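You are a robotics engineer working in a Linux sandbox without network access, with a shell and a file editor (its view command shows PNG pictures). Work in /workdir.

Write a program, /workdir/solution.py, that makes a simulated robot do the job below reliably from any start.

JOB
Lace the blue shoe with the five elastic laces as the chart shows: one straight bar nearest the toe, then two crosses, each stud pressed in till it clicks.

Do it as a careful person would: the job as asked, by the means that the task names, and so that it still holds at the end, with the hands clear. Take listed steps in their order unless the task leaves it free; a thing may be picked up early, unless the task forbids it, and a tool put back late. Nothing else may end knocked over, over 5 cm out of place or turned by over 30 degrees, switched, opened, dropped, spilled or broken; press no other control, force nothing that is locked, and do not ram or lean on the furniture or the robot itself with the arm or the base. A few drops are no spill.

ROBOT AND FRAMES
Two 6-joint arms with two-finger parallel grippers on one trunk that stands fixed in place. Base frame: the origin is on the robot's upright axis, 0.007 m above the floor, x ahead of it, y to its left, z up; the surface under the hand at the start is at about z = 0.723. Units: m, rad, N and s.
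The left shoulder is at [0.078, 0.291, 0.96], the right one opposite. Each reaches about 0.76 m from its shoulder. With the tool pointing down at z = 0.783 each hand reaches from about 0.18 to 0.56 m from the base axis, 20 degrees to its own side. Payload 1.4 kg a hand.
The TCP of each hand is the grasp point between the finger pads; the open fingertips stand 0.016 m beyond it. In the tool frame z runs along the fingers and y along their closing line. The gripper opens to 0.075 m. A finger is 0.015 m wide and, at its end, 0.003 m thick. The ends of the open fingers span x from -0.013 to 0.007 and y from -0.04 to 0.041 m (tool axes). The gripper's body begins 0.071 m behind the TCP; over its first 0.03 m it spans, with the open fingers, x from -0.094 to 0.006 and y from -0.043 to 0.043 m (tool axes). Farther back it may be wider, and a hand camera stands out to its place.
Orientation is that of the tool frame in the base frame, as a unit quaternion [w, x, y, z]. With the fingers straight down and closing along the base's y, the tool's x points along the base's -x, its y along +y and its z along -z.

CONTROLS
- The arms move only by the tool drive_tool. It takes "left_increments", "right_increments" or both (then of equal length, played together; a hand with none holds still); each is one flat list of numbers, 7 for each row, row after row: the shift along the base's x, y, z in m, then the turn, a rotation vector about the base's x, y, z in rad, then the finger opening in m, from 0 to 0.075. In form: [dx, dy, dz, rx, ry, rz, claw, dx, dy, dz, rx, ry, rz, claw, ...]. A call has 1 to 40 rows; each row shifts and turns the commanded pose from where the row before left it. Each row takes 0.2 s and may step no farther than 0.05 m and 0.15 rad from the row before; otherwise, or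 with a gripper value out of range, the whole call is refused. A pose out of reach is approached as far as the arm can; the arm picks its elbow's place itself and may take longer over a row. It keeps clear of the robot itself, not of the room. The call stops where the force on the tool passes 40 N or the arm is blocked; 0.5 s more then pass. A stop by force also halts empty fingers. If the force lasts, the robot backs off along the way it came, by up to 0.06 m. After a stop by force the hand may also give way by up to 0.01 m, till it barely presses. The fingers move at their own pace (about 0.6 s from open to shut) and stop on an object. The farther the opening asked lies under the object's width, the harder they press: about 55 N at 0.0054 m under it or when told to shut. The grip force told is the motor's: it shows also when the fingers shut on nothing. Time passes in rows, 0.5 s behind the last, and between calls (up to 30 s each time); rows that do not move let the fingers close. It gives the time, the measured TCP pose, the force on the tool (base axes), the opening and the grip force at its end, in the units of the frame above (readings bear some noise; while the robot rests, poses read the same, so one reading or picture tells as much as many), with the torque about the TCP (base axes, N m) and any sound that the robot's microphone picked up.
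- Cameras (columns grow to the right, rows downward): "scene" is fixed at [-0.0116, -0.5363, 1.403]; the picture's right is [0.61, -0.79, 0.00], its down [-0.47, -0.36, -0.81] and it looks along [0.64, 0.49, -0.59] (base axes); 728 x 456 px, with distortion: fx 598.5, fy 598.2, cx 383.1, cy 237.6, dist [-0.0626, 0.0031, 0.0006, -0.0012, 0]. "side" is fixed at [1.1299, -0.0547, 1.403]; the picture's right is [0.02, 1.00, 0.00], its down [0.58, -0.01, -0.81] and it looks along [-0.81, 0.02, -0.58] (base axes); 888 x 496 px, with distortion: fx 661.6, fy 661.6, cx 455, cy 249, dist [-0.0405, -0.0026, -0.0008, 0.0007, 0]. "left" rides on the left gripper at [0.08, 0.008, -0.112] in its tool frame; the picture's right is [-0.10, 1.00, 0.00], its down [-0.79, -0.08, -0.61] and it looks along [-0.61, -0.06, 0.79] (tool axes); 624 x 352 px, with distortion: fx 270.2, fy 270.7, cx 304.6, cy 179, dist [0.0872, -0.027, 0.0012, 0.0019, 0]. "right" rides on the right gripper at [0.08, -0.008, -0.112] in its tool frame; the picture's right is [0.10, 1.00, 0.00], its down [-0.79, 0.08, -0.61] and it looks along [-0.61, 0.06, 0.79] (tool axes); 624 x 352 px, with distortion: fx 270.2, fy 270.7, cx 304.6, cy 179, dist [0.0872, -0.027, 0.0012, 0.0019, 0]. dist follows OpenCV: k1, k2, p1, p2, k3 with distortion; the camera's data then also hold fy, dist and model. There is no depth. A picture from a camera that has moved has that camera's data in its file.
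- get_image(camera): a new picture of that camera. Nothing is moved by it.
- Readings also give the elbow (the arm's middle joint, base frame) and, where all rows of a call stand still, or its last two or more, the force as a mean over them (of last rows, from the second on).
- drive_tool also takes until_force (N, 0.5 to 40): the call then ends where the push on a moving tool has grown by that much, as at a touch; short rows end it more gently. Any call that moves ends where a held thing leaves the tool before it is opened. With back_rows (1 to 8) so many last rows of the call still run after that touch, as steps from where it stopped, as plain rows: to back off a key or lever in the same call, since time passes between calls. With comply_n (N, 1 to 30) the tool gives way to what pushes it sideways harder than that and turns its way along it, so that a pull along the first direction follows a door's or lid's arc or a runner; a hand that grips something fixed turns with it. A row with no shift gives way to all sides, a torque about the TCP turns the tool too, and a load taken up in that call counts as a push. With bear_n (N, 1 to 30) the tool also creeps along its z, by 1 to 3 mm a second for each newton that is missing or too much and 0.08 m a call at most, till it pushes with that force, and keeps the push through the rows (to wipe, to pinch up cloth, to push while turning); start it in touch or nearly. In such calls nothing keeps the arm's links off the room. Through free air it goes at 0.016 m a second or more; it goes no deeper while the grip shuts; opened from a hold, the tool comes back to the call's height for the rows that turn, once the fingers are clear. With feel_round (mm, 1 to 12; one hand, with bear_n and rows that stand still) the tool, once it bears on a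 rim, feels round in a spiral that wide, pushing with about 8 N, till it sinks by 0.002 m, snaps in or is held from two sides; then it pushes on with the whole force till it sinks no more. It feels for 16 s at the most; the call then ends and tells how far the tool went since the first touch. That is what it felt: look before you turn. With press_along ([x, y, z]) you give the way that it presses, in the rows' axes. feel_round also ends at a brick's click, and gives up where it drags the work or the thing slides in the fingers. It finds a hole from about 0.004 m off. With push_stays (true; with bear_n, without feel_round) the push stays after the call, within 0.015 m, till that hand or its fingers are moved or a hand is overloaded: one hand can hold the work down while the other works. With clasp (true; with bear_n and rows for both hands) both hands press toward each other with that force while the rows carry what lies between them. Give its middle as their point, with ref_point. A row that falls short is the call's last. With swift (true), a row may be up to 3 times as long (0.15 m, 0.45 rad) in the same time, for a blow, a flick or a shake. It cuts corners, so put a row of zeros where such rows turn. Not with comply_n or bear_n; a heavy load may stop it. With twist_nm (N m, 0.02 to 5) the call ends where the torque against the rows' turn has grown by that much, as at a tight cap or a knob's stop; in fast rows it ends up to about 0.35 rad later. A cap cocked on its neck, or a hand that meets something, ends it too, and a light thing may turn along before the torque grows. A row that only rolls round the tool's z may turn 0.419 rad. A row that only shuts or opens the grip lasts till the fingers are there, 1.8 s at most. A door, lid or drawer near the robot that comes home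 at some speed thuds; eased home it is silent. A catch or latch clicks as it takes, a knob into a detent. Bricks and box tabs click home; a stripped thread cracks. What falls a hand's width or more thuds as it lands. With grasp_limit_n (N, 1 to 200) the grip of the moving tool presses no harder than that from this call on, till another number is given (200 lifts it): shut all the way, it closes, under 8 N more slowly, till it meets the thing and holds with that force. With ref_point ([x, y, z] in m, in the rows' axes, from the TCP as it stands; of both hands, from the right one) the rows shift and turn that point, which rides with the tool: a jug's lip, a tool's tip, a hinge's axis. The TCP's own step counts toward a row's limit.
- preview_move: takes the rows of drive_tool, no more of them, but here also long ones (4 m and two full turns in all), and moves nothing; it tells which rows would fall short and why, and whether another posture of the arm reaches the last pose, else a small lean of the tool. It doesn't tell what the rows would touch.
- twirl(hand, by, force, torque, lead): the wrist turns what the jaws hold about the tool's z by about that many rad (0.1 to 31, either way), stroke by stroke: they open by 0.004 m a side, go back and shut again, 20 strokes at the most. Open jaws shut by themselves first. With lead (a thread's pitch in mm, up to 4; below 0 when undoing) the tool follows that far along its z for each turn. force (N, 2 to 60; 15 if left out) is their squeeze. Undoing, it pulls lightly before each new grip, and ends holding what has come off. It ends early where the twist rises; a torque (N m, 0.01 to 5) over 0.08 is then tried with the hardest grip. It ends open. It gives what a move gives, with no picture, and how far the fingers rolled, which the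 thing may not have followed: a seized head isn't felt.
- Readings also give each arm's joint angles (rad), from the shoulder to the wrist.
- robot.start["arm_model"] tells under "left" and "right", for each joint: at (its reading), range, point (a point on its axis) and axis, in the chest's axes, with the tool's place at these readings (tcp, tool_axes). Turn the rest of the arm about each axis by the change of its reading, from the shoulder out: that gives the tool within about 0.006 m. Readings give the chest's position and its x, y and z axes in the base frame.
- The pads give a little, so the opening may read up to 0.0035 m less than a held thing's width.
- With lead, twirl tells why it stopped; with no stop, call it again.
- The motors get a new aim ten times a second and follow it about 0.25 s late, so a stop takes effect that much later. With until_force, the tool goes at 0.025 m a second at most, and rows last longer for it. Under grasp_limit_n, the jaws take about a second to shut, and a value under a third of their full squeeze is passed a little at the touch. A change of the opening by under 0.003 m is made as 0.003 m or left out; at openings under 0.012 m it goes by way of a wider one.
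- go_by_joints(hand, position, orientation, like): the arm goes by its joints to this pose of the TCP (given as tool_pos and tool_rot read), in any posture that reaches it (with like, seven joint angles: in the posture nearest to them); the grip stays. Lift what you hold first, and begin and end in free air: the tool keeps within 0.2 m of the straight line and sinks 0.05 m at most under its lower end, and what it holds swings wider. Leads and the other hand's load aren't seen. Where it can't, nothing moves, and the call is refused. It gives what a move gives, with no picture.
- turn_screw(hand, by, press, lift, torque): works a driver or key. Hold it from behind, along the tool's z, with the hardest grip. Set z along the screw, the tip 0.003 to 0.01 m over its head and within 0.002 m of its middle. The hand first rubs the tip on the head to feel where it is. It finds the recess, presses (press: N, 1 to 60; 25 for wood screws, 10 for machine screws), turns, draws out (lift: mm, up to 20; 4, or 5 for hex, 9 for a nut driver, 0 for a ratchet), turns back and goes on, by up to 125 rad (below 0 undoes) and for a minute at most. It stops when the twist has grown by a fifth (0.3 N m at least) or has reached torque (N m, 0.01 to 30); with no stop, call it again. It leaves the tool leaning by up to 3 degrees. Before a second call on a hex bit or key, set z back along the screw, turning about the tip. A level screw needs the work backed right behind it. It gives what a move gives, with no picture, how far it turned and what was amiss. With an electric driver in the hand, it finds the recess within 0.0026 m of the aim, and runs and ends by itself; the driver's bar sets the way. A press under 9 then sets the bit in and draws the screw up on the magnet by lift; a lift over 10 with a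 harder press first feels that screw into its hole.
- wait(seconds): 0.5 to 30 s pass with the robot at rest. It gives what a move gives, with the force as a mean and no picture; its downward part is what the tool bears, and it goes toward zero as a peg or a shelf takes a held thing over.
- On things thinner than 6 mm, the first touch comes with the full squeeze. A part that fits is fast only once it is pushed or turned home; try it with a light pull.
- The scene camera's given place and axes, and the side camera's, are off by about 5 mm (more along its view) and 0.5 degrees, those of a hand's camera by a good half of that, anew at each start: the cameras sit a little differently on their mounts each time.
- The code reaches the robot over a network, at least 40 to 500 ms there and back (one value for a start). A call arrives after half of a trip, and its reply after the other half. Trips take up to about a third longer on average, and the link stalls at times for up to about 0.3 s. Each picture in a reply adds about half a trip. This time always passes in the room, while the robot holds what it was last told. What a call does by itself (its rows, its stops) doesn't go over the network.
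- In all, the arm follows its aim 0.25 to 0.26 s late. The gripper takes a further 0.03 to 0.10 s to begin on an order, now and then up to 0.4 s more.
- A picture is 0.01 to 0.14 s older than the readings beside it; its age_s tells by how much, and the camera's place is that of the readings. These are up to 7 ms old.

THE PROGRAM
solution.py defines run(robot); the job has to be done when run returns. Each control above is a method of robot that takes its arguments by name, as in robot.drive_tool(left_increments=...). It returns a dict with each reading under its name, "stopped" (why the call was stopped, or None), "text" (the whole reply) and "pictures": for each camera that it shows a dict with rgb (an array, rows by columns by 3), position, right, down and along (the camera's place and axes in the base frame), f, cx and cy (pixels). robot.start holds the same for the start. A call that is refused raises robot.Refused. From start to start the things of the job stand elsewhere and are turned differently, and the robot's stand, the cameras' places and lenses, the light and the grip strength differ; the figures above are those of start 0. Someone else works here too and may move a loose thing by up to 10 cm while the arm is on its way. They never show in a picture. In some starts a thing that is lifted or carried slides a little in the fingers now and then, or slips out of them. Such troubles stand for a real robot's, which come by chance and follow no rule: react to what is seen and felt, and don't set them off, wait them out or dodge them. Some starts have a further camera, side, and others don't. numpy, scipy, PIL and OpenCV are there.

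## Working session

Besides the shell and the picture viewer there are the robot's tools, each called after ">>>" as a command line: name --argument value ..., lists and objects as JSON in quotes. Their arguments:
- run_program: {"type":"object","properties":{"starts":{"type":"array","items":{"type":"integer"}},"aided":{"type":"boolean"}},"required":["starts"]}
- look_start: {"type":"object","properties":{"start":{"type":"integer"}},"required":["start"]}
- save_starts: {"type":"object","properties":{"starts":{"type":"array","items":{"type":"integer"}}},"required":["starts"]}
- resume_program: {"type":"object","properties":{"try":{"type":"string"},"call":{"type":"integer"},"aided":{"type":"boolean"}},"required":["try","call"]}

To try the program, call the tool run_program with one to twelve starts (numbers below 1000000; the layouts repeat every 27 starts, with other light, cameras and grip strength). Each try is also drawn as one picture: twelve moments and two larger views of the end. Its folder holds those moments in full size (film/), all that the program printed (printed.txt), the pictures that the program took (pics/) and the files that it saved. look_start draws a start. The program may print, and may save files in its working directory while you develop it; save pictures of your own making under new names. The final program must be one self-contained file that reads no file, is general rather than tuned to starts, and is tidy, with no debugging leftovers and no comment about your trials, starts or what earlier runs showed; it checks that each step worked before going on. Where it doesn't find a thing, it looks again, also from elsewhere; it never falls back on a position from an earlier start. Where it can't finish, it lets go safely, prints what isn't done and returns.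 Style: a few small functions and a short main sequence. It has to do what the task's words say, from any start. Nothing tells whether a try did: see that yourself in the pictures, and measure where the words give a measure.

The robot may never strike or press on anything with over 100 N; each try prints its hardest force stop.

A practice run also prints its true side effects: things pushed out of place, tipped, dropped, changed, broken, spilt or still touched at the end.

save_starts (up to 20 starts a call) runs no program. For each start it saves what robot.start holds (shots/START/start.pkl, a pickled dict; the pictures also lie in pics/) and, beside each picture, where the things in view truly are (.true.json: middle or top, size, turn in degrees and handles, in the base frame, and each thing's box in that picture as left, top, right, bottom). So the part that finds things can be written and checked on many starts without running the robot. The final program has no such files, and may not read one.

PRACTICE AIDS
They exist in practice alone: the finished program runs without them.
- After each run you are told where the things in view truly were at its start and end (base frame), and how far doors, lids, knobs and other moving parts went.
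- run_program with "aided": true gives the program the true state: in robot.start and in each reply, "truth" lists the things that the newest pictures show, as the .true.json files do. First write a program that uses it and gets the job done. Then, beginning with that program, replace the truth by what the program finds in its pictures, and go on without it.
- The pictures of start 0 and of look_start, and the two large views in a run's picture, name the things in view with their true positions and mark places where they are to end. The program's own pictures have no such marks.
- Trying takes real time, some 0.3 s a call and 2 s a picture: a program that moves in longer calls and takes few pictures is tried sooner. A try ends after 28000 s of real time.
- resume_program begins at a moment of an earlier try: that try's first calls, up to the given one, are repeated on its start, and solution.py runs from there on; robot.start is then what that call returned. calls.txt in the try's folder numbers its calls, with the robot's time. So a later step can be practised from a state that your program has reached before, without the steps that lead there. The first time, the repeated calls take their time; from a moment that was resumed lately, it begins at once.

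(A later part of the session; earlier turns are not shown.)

```bash
cd /workdir && ls && wc -l src/* && cat dev/mk.sh && cat src/f_plan.py
```

```text
bak
dev
pics
runs
shots
solution.py
src
start0
v
  134 src/a_base.py
  353 src/b_arm.py
  128 src/c_shoe.py
  135 src/d_stud.py
   78 src/e_find.py
  273 src/f_plan.py
  200 src/g_survey.py
  293 src/h_skills.py
   65 src/i_main.py
 1659 total
#!/bin/bash
cd /workdir; cat src/*.py "$@" dev/hooks.py > solution.py; python -c "import ast;ast.parse(open('solution.py').read())"
# ---------------------------------------------------------------- planning moves

OPENING = 20 * MM


class Job:
    """What is known of the work."""

    def __init__(self, robot):
        self.robot = robot
        self.left, self.right = Arm(robot, "left"), Arm(robot, "right")
        self.shoe = self.holder = None
        self.stock = list(range(5))  # the laces in the holder
        self.seated = []  # the eyelets with a stud in them
        self.astray = None  # where a lace between holder and shoe was last known to be
        self.laid = False  # whether that lace has been laid across the shoe
        self.regrips = 0  # how often the present stud has been given up for a new grip
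        self.stuck = False  # whether its peg has been set into the eyelet; drawing it out would lift the shoe
        self.missed = []  # how the hand was turned where it failed to take it

    @property
    def to_do(self):
        return [e for e in LACING if e not in self.seated]

    @property
    def hole(self):
        return self.shoe @ EYELETS[self.to_do[0]]

    @property
    def anchor(self):
        """Where the present lace's other stud belongs."""
        return self.shoe(SEATED_STUDS.p[PARTNERS[self.to_do[0]]])

    @property
    def tethered(self):
        """Whether the present lace has one stud in the shoe already."""
        return PARTNERS[self.to_do[0]] in self.seated

    def other(self, arm):
        return self.left if arm is self.right else self.right

    def ground(self, points, throat=THROAT):
        """Distance of points from the table, the shoe and the holder."""
        x, y, z = np.moveaxis(self.holder.inverse()(points), -1, 0)
        holder = np.maximum.reduce([abs(x) - 0.055, abs(y) - 0.11, z + 0.006])
        return np.minimum.reduce([shoe_distance(self.shoe.inverse()(points), throat), holder, z + TABLE_BELOW_HOLDER])

    def studs(self):
        """The poses of the studs in the shoe and in the holder."""
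        seated = self.shoe @ SEATED_STUDS[self.seated]
        stock = self.holder @ HOLDER_STUDS[self.stock + [k + 5 for k in self.stock]]
        return Pose(np.r_[seated.p, stock.p], np.r_[seated.R, stock.R])

    def from_studs(self, points):
        """Distance of points from the heads of those studs."""
        local = self.studs().inverse()(points.reshape(-1, 3))
        apart = np.maximum(norm(local[..., :2]) - HEAD_RADIUS, abs(local[..., 2]) - HEAD_HALF)
        return apart.min(0, initial=1).reshape(points.shape[:-1])

    def clearance(self, points):
        return np.minimum(self.ground(points), self.from_studs(points))

    def in_hole(self, stud):
        """Whether a stud stands so squarely in the next eyelet that it may be stuck there."""
        stud = self.hole.inverse() @ stud
        return stud.z[2] > 0.88 and norm(stud(0.8 * PEG_TIP)[:2]) < 3.5 * MM and stud(PEG_TIP)[2] > -2 * MM

    def tugs(self, studs):
        """Whether the present lace would pull at the shoe with its free stud in any of these poses."""
        return self.tethered and norm(studs.p - self.anchor).max() > LACE_LENGTH + 3 * MM

    def in_sight(self, view, place):
        return self.clearance(place + np.outer(np.arange(0.008, 0.06, 0.002), unit(view.pose.p - place))).min() > -MM


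def strain(job, arm, tools, opening, sunk=0, other=None):
    """How awkward tool poses are: near 0 when well in reach and clear of everything, over 1 when not.

    `sunk` is how far the ground is known to lie under its model here, `other` where the other hand will be.
    """
    spare = arm.solve(tools)[1]
    tools, shape = tools[spare > 0], hand_points(opening)
    points, from_tips = tools(shape), norm(shape - FINGERTIP)
    other_hand = cKDTree((other or job.other(arm).pose)(hand_points(job.other(arm).width)))
    heads = tools.inverse()(job.studs()(HEAD_POINTS).reshape(-1, 3))
    gaps = [(job.ground(points) + sunk - 0.06 * from_tips).min(-1),
            np.c_[finger_distance(heads, opening), job.from_studs(points[:, shape[:, 2] > 0.01])].min(-1),
            (other_hand.query(points, distance_upper_bound=0.1)[0] - 0.02 - 0.15 * from_tips).min(-1) / 6]
    cost = np.full(len(spare), np.inf)
    cost[spare > 0] = np.exp(-np.array(gaps) / (1.2 * MM)).sum(0)
    return cost + np.exp(-abs(spare) / 0.1) + 4 * np.exp(-abs(spare) / 0.025)


def best_of(costs, what):
    note("   best", what, np.min(costs))
    if np.min(costs) > 6:
        raise Trouble(f"there is no room {what}")
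    return np.argmin(costs)


def travel(job, arm, goal, step=0.035, sunk=0):
    """Take the fingertips to the goal, straight or in as low an arc as keeps the hand clear."""
    q, spare = arm.solve(goal)
    if spare < 0:
        raise Trouble(f"the {arm.side} hand cannot reach there")
    start, shift = arm.pose(FINGERTIP), goal(FINGERTIP) - arm.pose(FINGERTIP)
    paths, costs = [], []
    for arc in (0, 0.006, 0.015, 0.03, 0.06, 0.1):
        count = int(1.5 * max((norm(shift) + arc) / step, norm(q - arm.q) / 0.16)) + 2
        t = np.sin(np.linspace(0, np.pi / 2, count + 1)[1:, None]) ** 2
        path = arm.reaching(arm.q + (q - arm.q) * t, start + shift * t + UP * arc * np.sin(np.pi * t) ** 0.7)
        paths.append(np.vstack([path[:-1], q]))
        tools = arm.true_pose(paths[-1][:-1])
        costs.append(strain(job, arm, tools, max(arm.width, arm.claw), sunk).max() + 8 * arc)
        if arm.held is not None:
            studs = tools @ arm.held
            costs[-1] += 0.2 * (job.clearance(studs(STUD_POINTS)).min() + sunk < MM) + 150 * arc * job.tugs(studs)
    arm.follow(paths[best_of(np.array(costs) / 3, f"for the {arm.side} hand to get there")])


def peek(job, arm, target, way, gap, roll=0):
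    """A picture of a target `gap` beyond the fingertips, looking as nearly along `way` as the arm can.

    The camera keeps to the side of the arm's base, turned by `roll`.
    """
    side = turn(UP * roll) @ unit((arm.base - target) * [1, 1, 0]) - UP
    ways = sphere(1500)
    ways = np.repeat(ways[np.argsort(-ways @ way)[:250]], 5, 0)
    rolls = np.tile([-1, -0.5, 0, 0.5, 1], 250)
    R = axes(ways, side) @ turn(UP * rolls[:, None]) @ axes(SIGHT, AHEAD).T
    tools = pointing(target - gap * ways, R)
    level = job.ground(target[None], -1)
    rise = np.min([(job.ground(target - far * ways, -1) - level) / far for far in (0.02, 0.06)], 0)
    cost = 10 * (1 - ways @ unit(way)) + 0.2 * rolls ** 2 + 10 * np.maximum(0.3 - rise, 0)
    travel(job, arm, tools[best_of(cost + strain(job, arm, tools, arm.claw, -8 * MM), "to look")])
    return arm.look()


def all_grasps():
    """Ways to hold a stud, as its pose in the tool frame; the fingertips keep off its cord and its underside."""
    spin, tilt, shallow, ahead = grid(np.arange(0, 360, 15) * DEG, np.r_[-120:95:5, 100:240:20] * DEG, [0, 1], [0, 1]).T
    R, slant = turn(-LEFT * tilt[:, None]) @ turn(UP * spin[:, None]), abs(np.sin(tilt))
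    over_cord = abs(np.sin(spin)) > 0.55
    depth = np.where(over_cord, 0.3 - 1.5 * slant ** 2, 2 - 3.2 * slant) - shallow * (1.3 + 2 * slant)
    shift = np.outer(1 - 3 * slant ** 4, UP) + np.outer(2.5 * ahead, AHEAD) - depth[:, None] * R[..., 2]
    return Pose(FINGERTIP + MM * shift, R)


GRASPS = all_grasps()
PLAIN_GRASP = Pose(FINGERTIP, axes(UP, -LEFT))
# A dangling stud is met from a little below, so that the upper finger does not push its cord away.
FROM_BELOW = Pose(MM * np.array([-2, 0, -1]), turn(-0.1 * LEFT))
SQUARE = np.r_[[np.zeros(3)], circle(6 * DEG, 4)]
ASKEW = np.vstack([circle(lean * DEG, 16) for lean in (20, 32, 45, 58)])


def flimsiness(grasp):
    """How much of a stud's head the fingers leave uncovered: 0 for a full grip, about 1 for a shallow one."""
    out = (grasp.p - FINGERTIP) / MM
    return np.maximum(dot(out, grasp.z) - 0.7, 0) / 1.5 + np.maximum(out[..., 0] - 1, 0) / 1.5


def best_seat(job, grasp, leans):
    """The handiest of these leans for a held stud with its peg in the next eyelet: its cost and the stud's pose."""
    spins = np.repeat(np.arange(-60, 61, 15) * DEG, len(leans))
    leans = np.tile(leans, (9, 1))
    tips = Pose(UP * MM * (5.7 - 7 * norm(leans))[:, None], turn(leans) @ turn(UP * spins[:, None]))
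    studs = job.hole @ tips @ Pose(-PEG_TIP)
    costs = (strain(job, job.right, studs @ grasp.inverse(), 15 * MM, 2 * MM) + spins ** 2
             + 0.8 * norm(leans) + np.maximum(norm(leans) - 0.56, 0) * np.interp(studs.z @ UP, [-0.6, -0.2], [2, 8])
             + np.exp(-job.from_studs(studs(HEAD_POINTS)).min(1) / MM - 1))
    return costs.min(), studs[costs.argmin()]


def plan_seat(job, grasp):
    """How to bring a held stud into the next eyelet: the cost, its pose, and whether it can be pressed home so.

    If not, it is only stood askew in the eyelet, to be gripped anew.
    """
    cost, stud = best_seat(job, grasp, SQUARE)
    cost += grasp.z[0] ** 2 + 8 * (1 - grasp.z[2]) ** 2 + 0.15 * flimsiness(grasp)
    bother = 0.8 + 0.4 * (job.regrips % 5)
    if job.laid and cost > bother:
        detour, askew = best_seat(job, grasp, ASKEW)
        if bother + detour < cost:
            return bother + detour, askew, False
    return cost, stud, True


def meeting_places(job):
    """Poses in which a stud may dangle for the right hand to take it, the handiest first."""
    return Pose([0.51, 0.24, job.holder.p[2] + 0.19], axes(grid([0.15, 0.7, 1.6], [1], [0.1]), UP))


def plan_meeting(job, held, grasp):
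    """How to hold a lace out for the right hand's grasp: the cost, the dangling stud's pose and the left hand's."""
    dangling = meeting_places(job)
    bends = np.vstack([circle(bend, 24) for bend in (0.1, 0.6, 1.1, 1.5)])
    lifts = UP * (LACE_LENGTH - 0.004 * norm(bends)[:, None] ** 2) - 0.01 * np.cross(UP, bends)
    tools = Pose(dangling.p[:, None] + lifts, turn(bends) @ axes(dangling.z * [1, 1, 0], -UP)[:, None]) @ held.inverse()
    costs = np.array([strain(job, job.left, tools[k], 0.03, other=taking) + 0.5 * (1 + tools.z[k] @ taking.z)
                      + strain(job, job.right, taking + np.outer([0, -0.05], taking.z), OPENING, other=Pose()).sum()
                      + 0.5 * abs(bends @ dangling.z[k]) + 0.8 * (k > 0)
                      for k, taking in enumerate(dangling @ (grasp @ FROM_BELOW).inverse())])
    k, bend = np.unravel_index(costs.argmin(), costs.shape)
    return costs.min(), dangling[k], tools[k, bend]


def plan_lay(job, grasp):
    """Where to lower a lace that hangs from this grasp, beyond the far row of eyelets: the cost and the tool's pose."""
    x, y, _ = EYELETS.p[job.to_do[0]]
    across, heelward = -np.sign(y) * job.shoe.y, min(0.022, 0.074 - x)
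    place = job.hole(-0.019 * UP) + 0.052 * across + 0.03 * UP + heelward * (job.shoe.x + 0.5 * UP)
    leans, spins = grid(np.linspace(0.2, 1, 5), np.linspace(-1.2, 1.2, 7)).T[..., None]
    cords = turn(UP * spins) @ (across + (0.3 + 22 * heelward) * job.shoe.x)
    tools = Pose(place, axes(leans * job.shoe.x - UP, cords)) @ grasp.inverse()
    costs = sum(strain(job, job.right, tools + high * UP, 10 * MM) for high in (0, 0.05))
    costs += np.ravel(leans / 2 + abs(spins))
    return costs.min(), tools[costs.argmin()]


def onward_cost(job, arm, grasp):
    """How awkward it is to go on with a stud in this grasp; at worst it has to be put down again."""
    if arm is job.left:
        return min(plan_meeting(job, grasp, PLAIN_GRASP)[0] / 2, 4)
    if not job.laid:
        return min(plan_seat(job, grasp)[0] + plan_lay(job, grasp)[0] / 2, 4)
    return min(plan_seat(job, grasp)[0], 5.5 - 1.5 * grasp.z[2])


def plan_reach(job, arm, stud, tool, sunk=0):
    """How best to bring the open fingers round a stud: the cost, the tool's last pose, and the way back from there."""
    swing, lean, aside = grid(np.arange(-60, 61, 20) * DEG, [-0.2, 0, 0.2], [-2 * MM, 0, 2 * MM]).T
    ends, ways = tool + np.outer(aside, tool.y), unit(np.c_[np.sin(swing), lean, -np.cos(swing)]) @ tool.R.T
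    costs = []
    for far in (0, 4, 8, 13, 20, 35):
        tools = ends + far * MM * ways
        room = finger_distance(tools.inverse()(stud(HEAD_POINTS)), arm.claw).min(-1)
        costs.append(strain(job, arm, tools, arm.claw, sunk) + np.exp(-room / (1.2 * MM)))
    costs = np.max(costs, 0) + 0.02 * swing ** 2 + 0.1 * abs(lean)
    return costs.min(), ends[costs.argmin()], ways[costs.argmin()]


def choose_grasp(job, arm, costs, further=lambda k: 0):
    """The grasp that is best for both taking a stud and going on with it; `further` costs are slow to work out."""
    totals = np.full(len(costs), np.inf)
    costs = costs + 0.25 * flimsiness(GRASPS)
    for k in np.argsort(costs):
        if costs[k] < min(totals.min(), 11):
            totals[k] = costs[k] + onward_cost(job, arm, GRASPS[k])
            if totals[k] == totals.min():
                totals[k] += max(further(k), 0)
    return GRASPS[best_of(0.4 * totals, "to take hold of the stud")]


def plan_pickup(job, arm, stud, sunk):
    """The best grasp for a loose stud; the fingers must not shut on a stud beside it as well."""
    tools = stud @ GRASPS.inverse()
    least = strain(job, arm, tools, arm.claw - 4 * MM, sunk)
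    pinch = finger_distance(tools.inverse()(job.studs()(HEAD_POINTS).reshape(-1, 3)), 10 * MM).min(-1)
    missed = sum(np.exp(-(norm(rotvec(tools.R @ R.T)) / 0.35) ** 2) for R in job.missed)
    costs = least + 3 * np.exp(-pinch / (1.2 * MM)) + missed
    return choose_grasp(job, arm, costs, lambda k: plan_reach(job, arm, stud, tools[k], sunk)[0] - least[k])


def way_back(job, arm):
    """The clearest direction between the finger pads in which the hand can leave its place."""
    tool, angles = arm.pose, np.arange(-60, 61, 15) * DEG
    ways = turn(tool.y * angles[:, None]) @ -tool.z
    costs = sum(strain(job, arm, tool + far * ways, max(arm.claw, arm.width)) for far in (0.005, 0.015, 0.035))
    return ways[np.argmin(costs + 0.02 * angles ** 2)]
```

```bash
cd /workdir && cat src/h_skills.py src/i_main.py
```

```text
# ---------------------------------------------------------------- taking studs

def check_held(arm, view=None):
    """Make sure that the stud is between the fingers, and measure how it sits there."""
    if not arm.holding:
        raise Trouble(f"the {arm.side} hand holds no stud")
    view = (view or arm.look()).at(arm.mount)
    across = np.cross(LEFT, SIGHT)
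    slides = np.arange(-6, 6, 0.2) * MM
    tries = Pose(arm.held.p * [1, 0, 1] + slides[:, None] * across, axes(arm.held.z * [1, 0, 1], arm.held.x))
    scores = stud_score(tries, [Patch(view, arm.held.p, 0.022)],
                        lambda points: (abs(points[..., 1]) < 4.2 * MM) * (np.arange(54) < 48))
    seen = tries[np.argmax(scores - (slides / 0.015) ** 2)]
    note_draw(view, seen)
    note("held", seen.p * 1e3, seen.z, scores.max(), "moved", (seen.p - arm.held.p) @ across * 1e3)
    note_held(arm, seen)
    arm.held = seen


def close_on(job, arm, stud, grasp, sunk=0):
    """Bring the open fingers round a stud, correct the aim by looking on the way, and grip it."""
    _, tool, back = plan_reach(job, arm, stud, stud @ grasp.inverse(), sunk)
    around = stud.inverse() @ tool
    note("grasp", grasp.p * 1e3, grasp.z, grasp.x, "reach", _, around.inverse().p[1] * 1e3, back @ tool.R)
    travel(job, arm, tool + 0.035 * back, sunk=sunk)
    for far, within in ((0.013, 3 * MM), (0.005, 1.8 * MM)):
        arm.settle(stud @ around + far * back, within)
        stud = refind(arm.look(), stud)
        if (norm(job.shoe(SEATED_STUDS.p[job.seated]) - stud.p) < 7 * MM).any():
            raise Trouble("the stud has been taken for a seated one")
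    arm.settle(stud @ around, 0.9 * MM)
    arm.held = arm.pose.inverse() @ stud
    arm.grip()
    check_held(arm)


def lift(job, arm):
    """Draw a lace straight up till it hangs free, and bring it nearer; the hand leans only as its reach demands."""
    out, leans = unit((arm.pose.p - arm.base) * [1, 1, 0]), np.linspace(-0.5, 0.5, 21)
    for shift in (0.015 * UP, 0.06 * UP, 0.05 * UP + 0.4 * (0.38 - arm.pose.p[0]) * AHEAD):
        tools = pointing(arm.pose(FINGERTIP) + shift, turn(np.outer(leans, np.cross(UP, out))) @ arm.pose.R)
        arm.move(tools[np.argmin(strain(job, arm, tools, arm.width, 3 * MM) + 3 * abs(leans))], norm(shift) / 4)


def let_go(job, arm):
    if arm.held is not None and job.astray is not None:
        job.astray = arm.pose(FINGERTIP)
    arm.release(max(arm.claw, min(arm.width + 5 * MM, 15 * MM)))
    arm.move(arm.pose + 0.025 * way_back(job, arm), 0.006)


def put_down(job, arm):
    """Lay the held lace on the bare table, drawing it out straight on the way down."""
    place = np.array([0.38, 0, job.holder.p[2] - 0.006])
    out = unit(place - arm.base)
    tool = pointing(place, axes(out - 0.6 * UP, -out))
    travel(job, arm, tool + (0.07 * UP + 0.04 * AHEAD))
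    arm.move(tool, 0.008)
    arm.claw = 0.035
    let_go(job, arm)


def take_from_holder(job):
    """Lift the handiest lace out of the holder by one of its studs, with the left hand if it reaches."""
    laces = check_holder(job)
    studs = job.holder @ HOLDER_STUDS[laces]
    tools = studs[:, None] @ GRASPS.inverse()
    costs = np.array([[strain(job, arm, tools[k], OPENING, MM) + extra + norm(studs.p[k] - arm.base)
                       for k in range(len(laces))] for arm, extra in ((job.left, 0), (job.right, 2))])
    costs += 3 * norm(tools.z - unit(0.7 * job.holder.x - UP)) ** 2
    side, k, _ = np.unravel_index(best_of(costs, "at the holder"), costs.shape)
    arm = (job.left, job.right)[side]
    park(job, job.other(arm))
    arm.claw = OPENING
    try:
        close_on(job, arm, studs[k], choose_grasp(job, arm, costs[side, k] - costs.min()), MM)
    except Blocked:
        job.holder += 1.5 * MM * UP  # the fingers have met it, so it stands higher than it looked
        raise
    job.stock.remove(laces[k])
    job.astray, job.laid = studs.p[k], False
    lift(job, arm)


def find_dangling(job, arm, dangling, tool):
    """The pose of the dangling stud, from two views between which no joint moves but the last."""
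    rolls = np.outer(np.linspace(-0.8, 0.8, 17), np.eye(6)[5])
    tools = arm.true_pose(arm.solve(tool + -0.04 * tool.z)[0] + rolls)
    costs = strain(job, arm, tools, arm.claw) + rolls[:, 5] ** 2
    travel(job, arm, tools[best_of(costs[:9] + costs[8:], "to look")])
    views = [arm.look()]
    arm.follow(arm.q + rolls[9:])
    views.append(arm.look())
    near = spots(views, dangling.p + grid(*[np.arange(-0.036, 0.036, 0.0015)] * 3))
    if not near:
        raise Trouble("the dangling stud cannot be made out")
    studs = [fit_stud([view], Pose(near[0], dangling.R), 2 * MM, [0.07, 0.04, 0.03])[0] for view in views]
    places = np.array([stud.p for stud in studs])
    note_draw(views[0], studs[0])
    note_draw(views[1], studs[1])
    note("dangling", (places - dangling.p).ravel() * 1e3, studs[0].z, studs[1].z)
    return Pose(meeting(places, unit(places - [view.pose.p for view in views])), axes(studs[0].z + studs[1].z, UP))


def hand_over(job):
    """Hold a lace out by one stud with the left hand, and let the right hand take the stud that dangles."""
    left, right = job.left, job.right
    tools = meeting_places(job)[0] @ (GRASPS @ FROM_BELOW).inverse()
    oddness = 2 - GRASPS.z[:, 2] - abs(GRASPS.x[:, 1])
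    grasp = choose_grasp(job, right, strain(job, right, tools, OPENING, other=Pose()) + oddness)
    cost, dangling, giving = plan_meeting(job, left.held, grasp)
    note("meeting", cost, dangling.z)
    if cost > 7:
        return put_down(job, left)
    tool = dangling @ (grasp @ FROM_BELOW).inverse()
    travel(job, left, giving)
    check_held(left)
    right.claw = OPENING + 5 * MM
    stud = find_dangling(job, right, dangling, tool)
    note("dangling", (stud.p - dangling.p) * 1e3)
    note_truth(stud.p, 0.08)
    tools = stud @ (GRASPS @ FROM_BELOW).inverse()
    costs = strain(job, right, tools, OPENING) + 0.2 * norm(rotvec(tools.R @ tool.R.T)) ** 2 + oddness
    close_on(job, right, stud, choose_grasp(job, right, costs) @ FROM_BELOW)
    right.held += 1.5 * MM * SIGHT  # the upper finger pushes the stud out by its cord, partly unseen
    left.release(0.03)
    park(job, left)


def take_loose(job, arm, stud):
    """Grip a stud where it lies and ease it clear; one that may be stuck in the eyelet stays there."""
    sunk, arm.claw = np.clip(-job.ground(stud(STUD_POINTS)).min(), -2 * MM, 3 * MM), OPENING
    grasp = plan_pickup(job, arm, stud, sunk)
    job.missed.append(stud.R @ grasp.R.T)
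    close_on(job, arm, stud, grasp, sunk)
    job.missed, job.stuck = [], job.in_hole(stud)
    if not job.stuck:
        ways = 0.01 * sphere(200)
        arm.move(arm.pose + ways[np.argmax(job.clearance(stud.p + ways) + 0.5 * ways @ (UP - 0.5 * stud.z))], 0.005)


def take_from_shoe(job):
    """Pick up the free stud of the lace whose other stud is in the shoe."""
    anchor = EYELETS.p[PARTNERS[job.to_do[0]]]
    likely = job.shoe(anchor * [[1, -1.5, 1], [1, 0, 1], [1, 2, 0]])
    take_loose(job, job.right, find_loose(job, job.right, likely, resting_places(job, job.shoe(anchor), 0.072)))


def take_astray(job):
    """Pick up a lace that is neither in the holder nor fast in the shoe, if possible by a stud at the next eyelet."""
    arm, place = job.right, job.hole(-0.7 * PEG_TIP)
    try:
        stud = find_loose(job, arm, [place, place] if job.laid else [], resting_places(job, place, 0.015))
    except Trouble:
        arm, place = find_dropped(job)
        stud = find_loose(job, arm, [place, place], resting_places(job, place, 0.03))
    job.laid = job.in_hole(stud)
    take_loose(job, arm, stud)
    if not job.laid:
        lift(job, arm)


# ---------------------------------------------------------------- pressing studs in

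def pressing(arm, tools, forces):
    """Joint commands that make the held stud's tip push with these forces in these tool poses."""
    q = arm.solve(tools)[0]
    loads = np.c_[forces, np.cross(tools.R @ arm.held(PEG_TIP), forces)]
    return q + loads @ arm.jacobian(q[0] + arm.offset) / STIFFNESS


def press_in(job):
    """Press the held stud home from where it stands, harder and rocking it till it clicks or begins to topple.

    The push is aimed at the sole, so that it cannot tip the shoe.
    """
    arm = job.right
    stud = arm.pose @ arm.held
    local = job.shoe.inverse() @ stud
    on_sole = local.p - local.z * (local.p[2] + SOLE_BELOW_SHOE) / local.z[2]
    way = unit(job.shoe(on_sole.clip([-1, -0.024, -1], [1, 0.024, 1])) - stud.p)
    stages = np.array([(0, 6), (0, 16), (0, 24), (0, 31), (0, 37), (0.12, 36), (-0.12, 36), (0.22, 36), (-0.22, 36)])
    with suppress(Trouble):
        for before, stage in zip(stages, stages[1:]):
            leans, forces = np.linspace(before, stage, 8).T[..., None]
            tools = Pose(stud(PEG_TIP), turn(leans * arm.pose.y) @ stud.R) @ Pose(-PEG_TIP) @ arm.held.inverse()
            arm.drive(pressing(arm, tools, forces * way))
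            gone = (stud.inverse() @ arm.pose @ arm.held)(PEG_TIP) - PEG_TIP
            note("pressed", stage, gone * 1e3)
            note_peg(job)
            if arm.clicked or norm(gone[:2]) > (2 + 0.1 * stage[1]) * MM or gone[2] > 12 * MM:
                break
        arm.drive(np.linspace(arm.command, arm.q, 6)[1:])


def lay_across(job):
    """Lower a lace beyond the far row of eyelets; drawn across from there, its free stud tips up onto its peg."""
    cost, tool = plan_lay(job, job.right.held)
    best_of([cost], "to lay the lace on the shoe")
    travel(job, job.right, tool + 0.05 * UP)
    job.laid = True
    job.right.move(tool, 0.012)


def lay_anew(job):
    """Bring a stud that is badly held to just over its eyelet, with the twist and the slack taken out of its cord.

    The cord will straighten itself, but the stud is apt to lean as far as the cord is twisted.
    """
    twists, bends, sides, heights = grid(np.arange(-150, 151, 15) * DEG, np.linspace(0.1, 1.7, 7),
                                         np.arange(0, 360, 20) * DEG, MM * np.array([12, 17, 22])).T[..., None]
    R = turn(bends * (LEFT * np.cos(sides) + UP * np.sin(sides))) @ turn(twists * AHEAD)
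    slack = LACE_LENGTH + MM - norm(job.hole(-heights * UP) - job.anchor)[:, None] - 0.005 * (1 - np.cos(bends))
    tools = job.hole @ Pose(-heights * UP - np.minimum(slack, 6 * MM) * AHEAD, R) @ job.right.held.inverse()
    costs = strain(job, job.right, tools, 15 * MM) + np.ravel(2 * twists ** 2 + 0.3 * bends ** 2 + 60 * heights)
    note("anew", *(np.c_[twists / DEG, bends / DEG, sides / DEG, heights / MM, slack / MM][costs.argmin()]))
    travel(job, job.right, tools[best_of(costs / 3, "to lay the stud down")], 0.008)


def hover(job, stud):
    """Hold the stud short of this pose, where it leaves its eyelet in sight."""
    tool = stud @ job.right.held.inverse() + -0.015 * stud.z
    aside = tool.R @ np.cross(SIGHT, LEFT)
    travel(job, job.right, tool + np.clip(0.0135 + 0.02 * stud.z @ aside, 0, 0.013) * aside, 0.008, 2 * MM)


def aim(job, stud):
    """Look at the held stud and the eyelets; gives the tool pose that has the peg's tip at the mouth of the next."""
    arm = job.right
    view = arm.look()
    check_held(arm, view)
    found = find_eyelets(view, job.shoe, job.to_do, 10)
    shoe = realign(view, job.shoe, EYELETS.p, found, [2 * MM, 2 * MM, MM, 0.005])
    note("aim", job.to_do[0], sorted(found), (shoe.p - job.shoe.p) * 1e3, "cost", *np.insert(np.array(plan_seat(job, arm.held)[::2], object), 1, "home"), "turn", rotvec(job.hole.R.T @ stud.R) / DEG, "stuck" * int(job.stuck))
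    note_peg(job)
    return Pose(shoe(EYELETS.p[job.to_do[0]]), stud.R) @ Pose(-PEG_TIP) @ arm.held.inverse()


def enter(job, tool):
    """Set the peg into the eyelet; where it slides off the rim instead, raise it and try again."""
    arm, hole = job.right, job.hole
    lowest = (hole.inverse() @ tool @ arm.held)(STUD_POINTS)[:, 2]
    for _ in range(3):
        arm.settle(tool + -(0.004 + lowest.max() - lowest[-1]) * hole.z, 1.2 * MM)
        arm.move(tool + 0.006 * hole.z, 0.002, free=False)
        gone = ((arm.pose @ arm.held)(PEG_TIP) - (tool @ arm.held)(PEG_TIP)) @ hole.R
        note("entered", gone * 1e3)
        note_peg(job)
        job.stuck = arm.clicked or norm(gone[:2]) < 3.4 * MM
        if job.stuck:
            return
        arm.move(arm.pose + -(gone[2] + 0.006) * hole.z, 0.003)
    raise Trouble("the peg keeps missing its eyelet")


def insert(job):
    """Bring the held stud into the next eyelet, and press it home if the grip allows."""
    arm = job.right
    cost, stud, home = plan_seat(job, arm.held)
    if cost > 5.5:
        if job.laid and not job.stuck:
            lay_anew(job)
        raise Trouble("the stud cannot be brought to its eyelet in this grip")
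    if not job.laid:
        lay_across(job)
    if job.stuck:
        arm.move(aim(job, stud) + 0.006 * job.hole.z, 0.002, free=False)
        note("entered", np.zeros(3))
    else:
        hover(job, stud)
        enter(job, aim(job, stud))
    if home:
        press_in(job)


def seat(job):
    """Press the stud in the right hand into the next eyelet; if it will not go in, give it up for a new grip."""
    arm, job.regrips = job.right, job.regrips + 1
    try:
        insert(job)
    except Trouble as trouble:
        print(f"Taking a new grip: {trouble}.")
        note_trouble(job)
        if arm.holding and not job.laid:
            return put_down(job, arm)
    if arm.clicked and job.stuck:
        job.seated, job.astray, job.regrips = job.seated + job.to_do[:1], None, 0
    note_truth(arm.pose(FINGERTIP), 0.012)
    job.stuck = arm.clicked = False
    let_go(job, arm)
    check_shoe(job)


# ---------------------------------------------------------------- the job

def advance(job):
    """Take the next step that brings a stud into the next eyelet."""
    if job.right.holding:
        seat(job)
    elif job.left.holding:
        hand_over(job)
    elif job.tethered:
        take_from_shoe(job)
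    elif job.astray is not None:
        take_astray(job)
    else:
        take_from_holder(job)


def withdraw(job):
    """Take the empty hands out of the way."""
    for arm in (job.left, job.right):
        arm.read(job.robot.wait(seconds=0.5))
        if not arm.holding:
            for step in (let_go, park):
                with suppress(Trouble, job.robot.Refused):
                    step(job, arm)


def give_up(job, trouble):
    print(f"Not done: {len(job.to_do)} of the 10 studs are not in the shoe, because {trouble}.")
    for arm in (job.left, job.right):
        with suppress(Trouble, job.robot.Refused):
            if arm.holding:
                (let_go if job.tethered else put_down)(job, arm)


def lace(job):
    """Fill the eyelets one by one."""
    for _ in range(90):
        note_state(job)
        try:
            advance(job)
        except (Trouble, job.robot.Refused) as trouble:
            print(f"Trying again: {trouble}.")
            note_trouble(job)
            withdraw(job)
        if not job.to_do:
            return
    raise Trouble("too many steps went wrong")


def run(robot):
    job = Job(robot)
    note_resume(job)
    try:
        find_work(job)
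        survey_fingers(job, job.left)
        survey_holder(job)
        survey_fingers(job, job.right)
        survey_shoe(job)
        lace(job)
        print("All ten studs have clicked home.")
    except (Trouble, robot.Refused) as trouble:
        give_up(job, trouble)
    withdraw(job)
```

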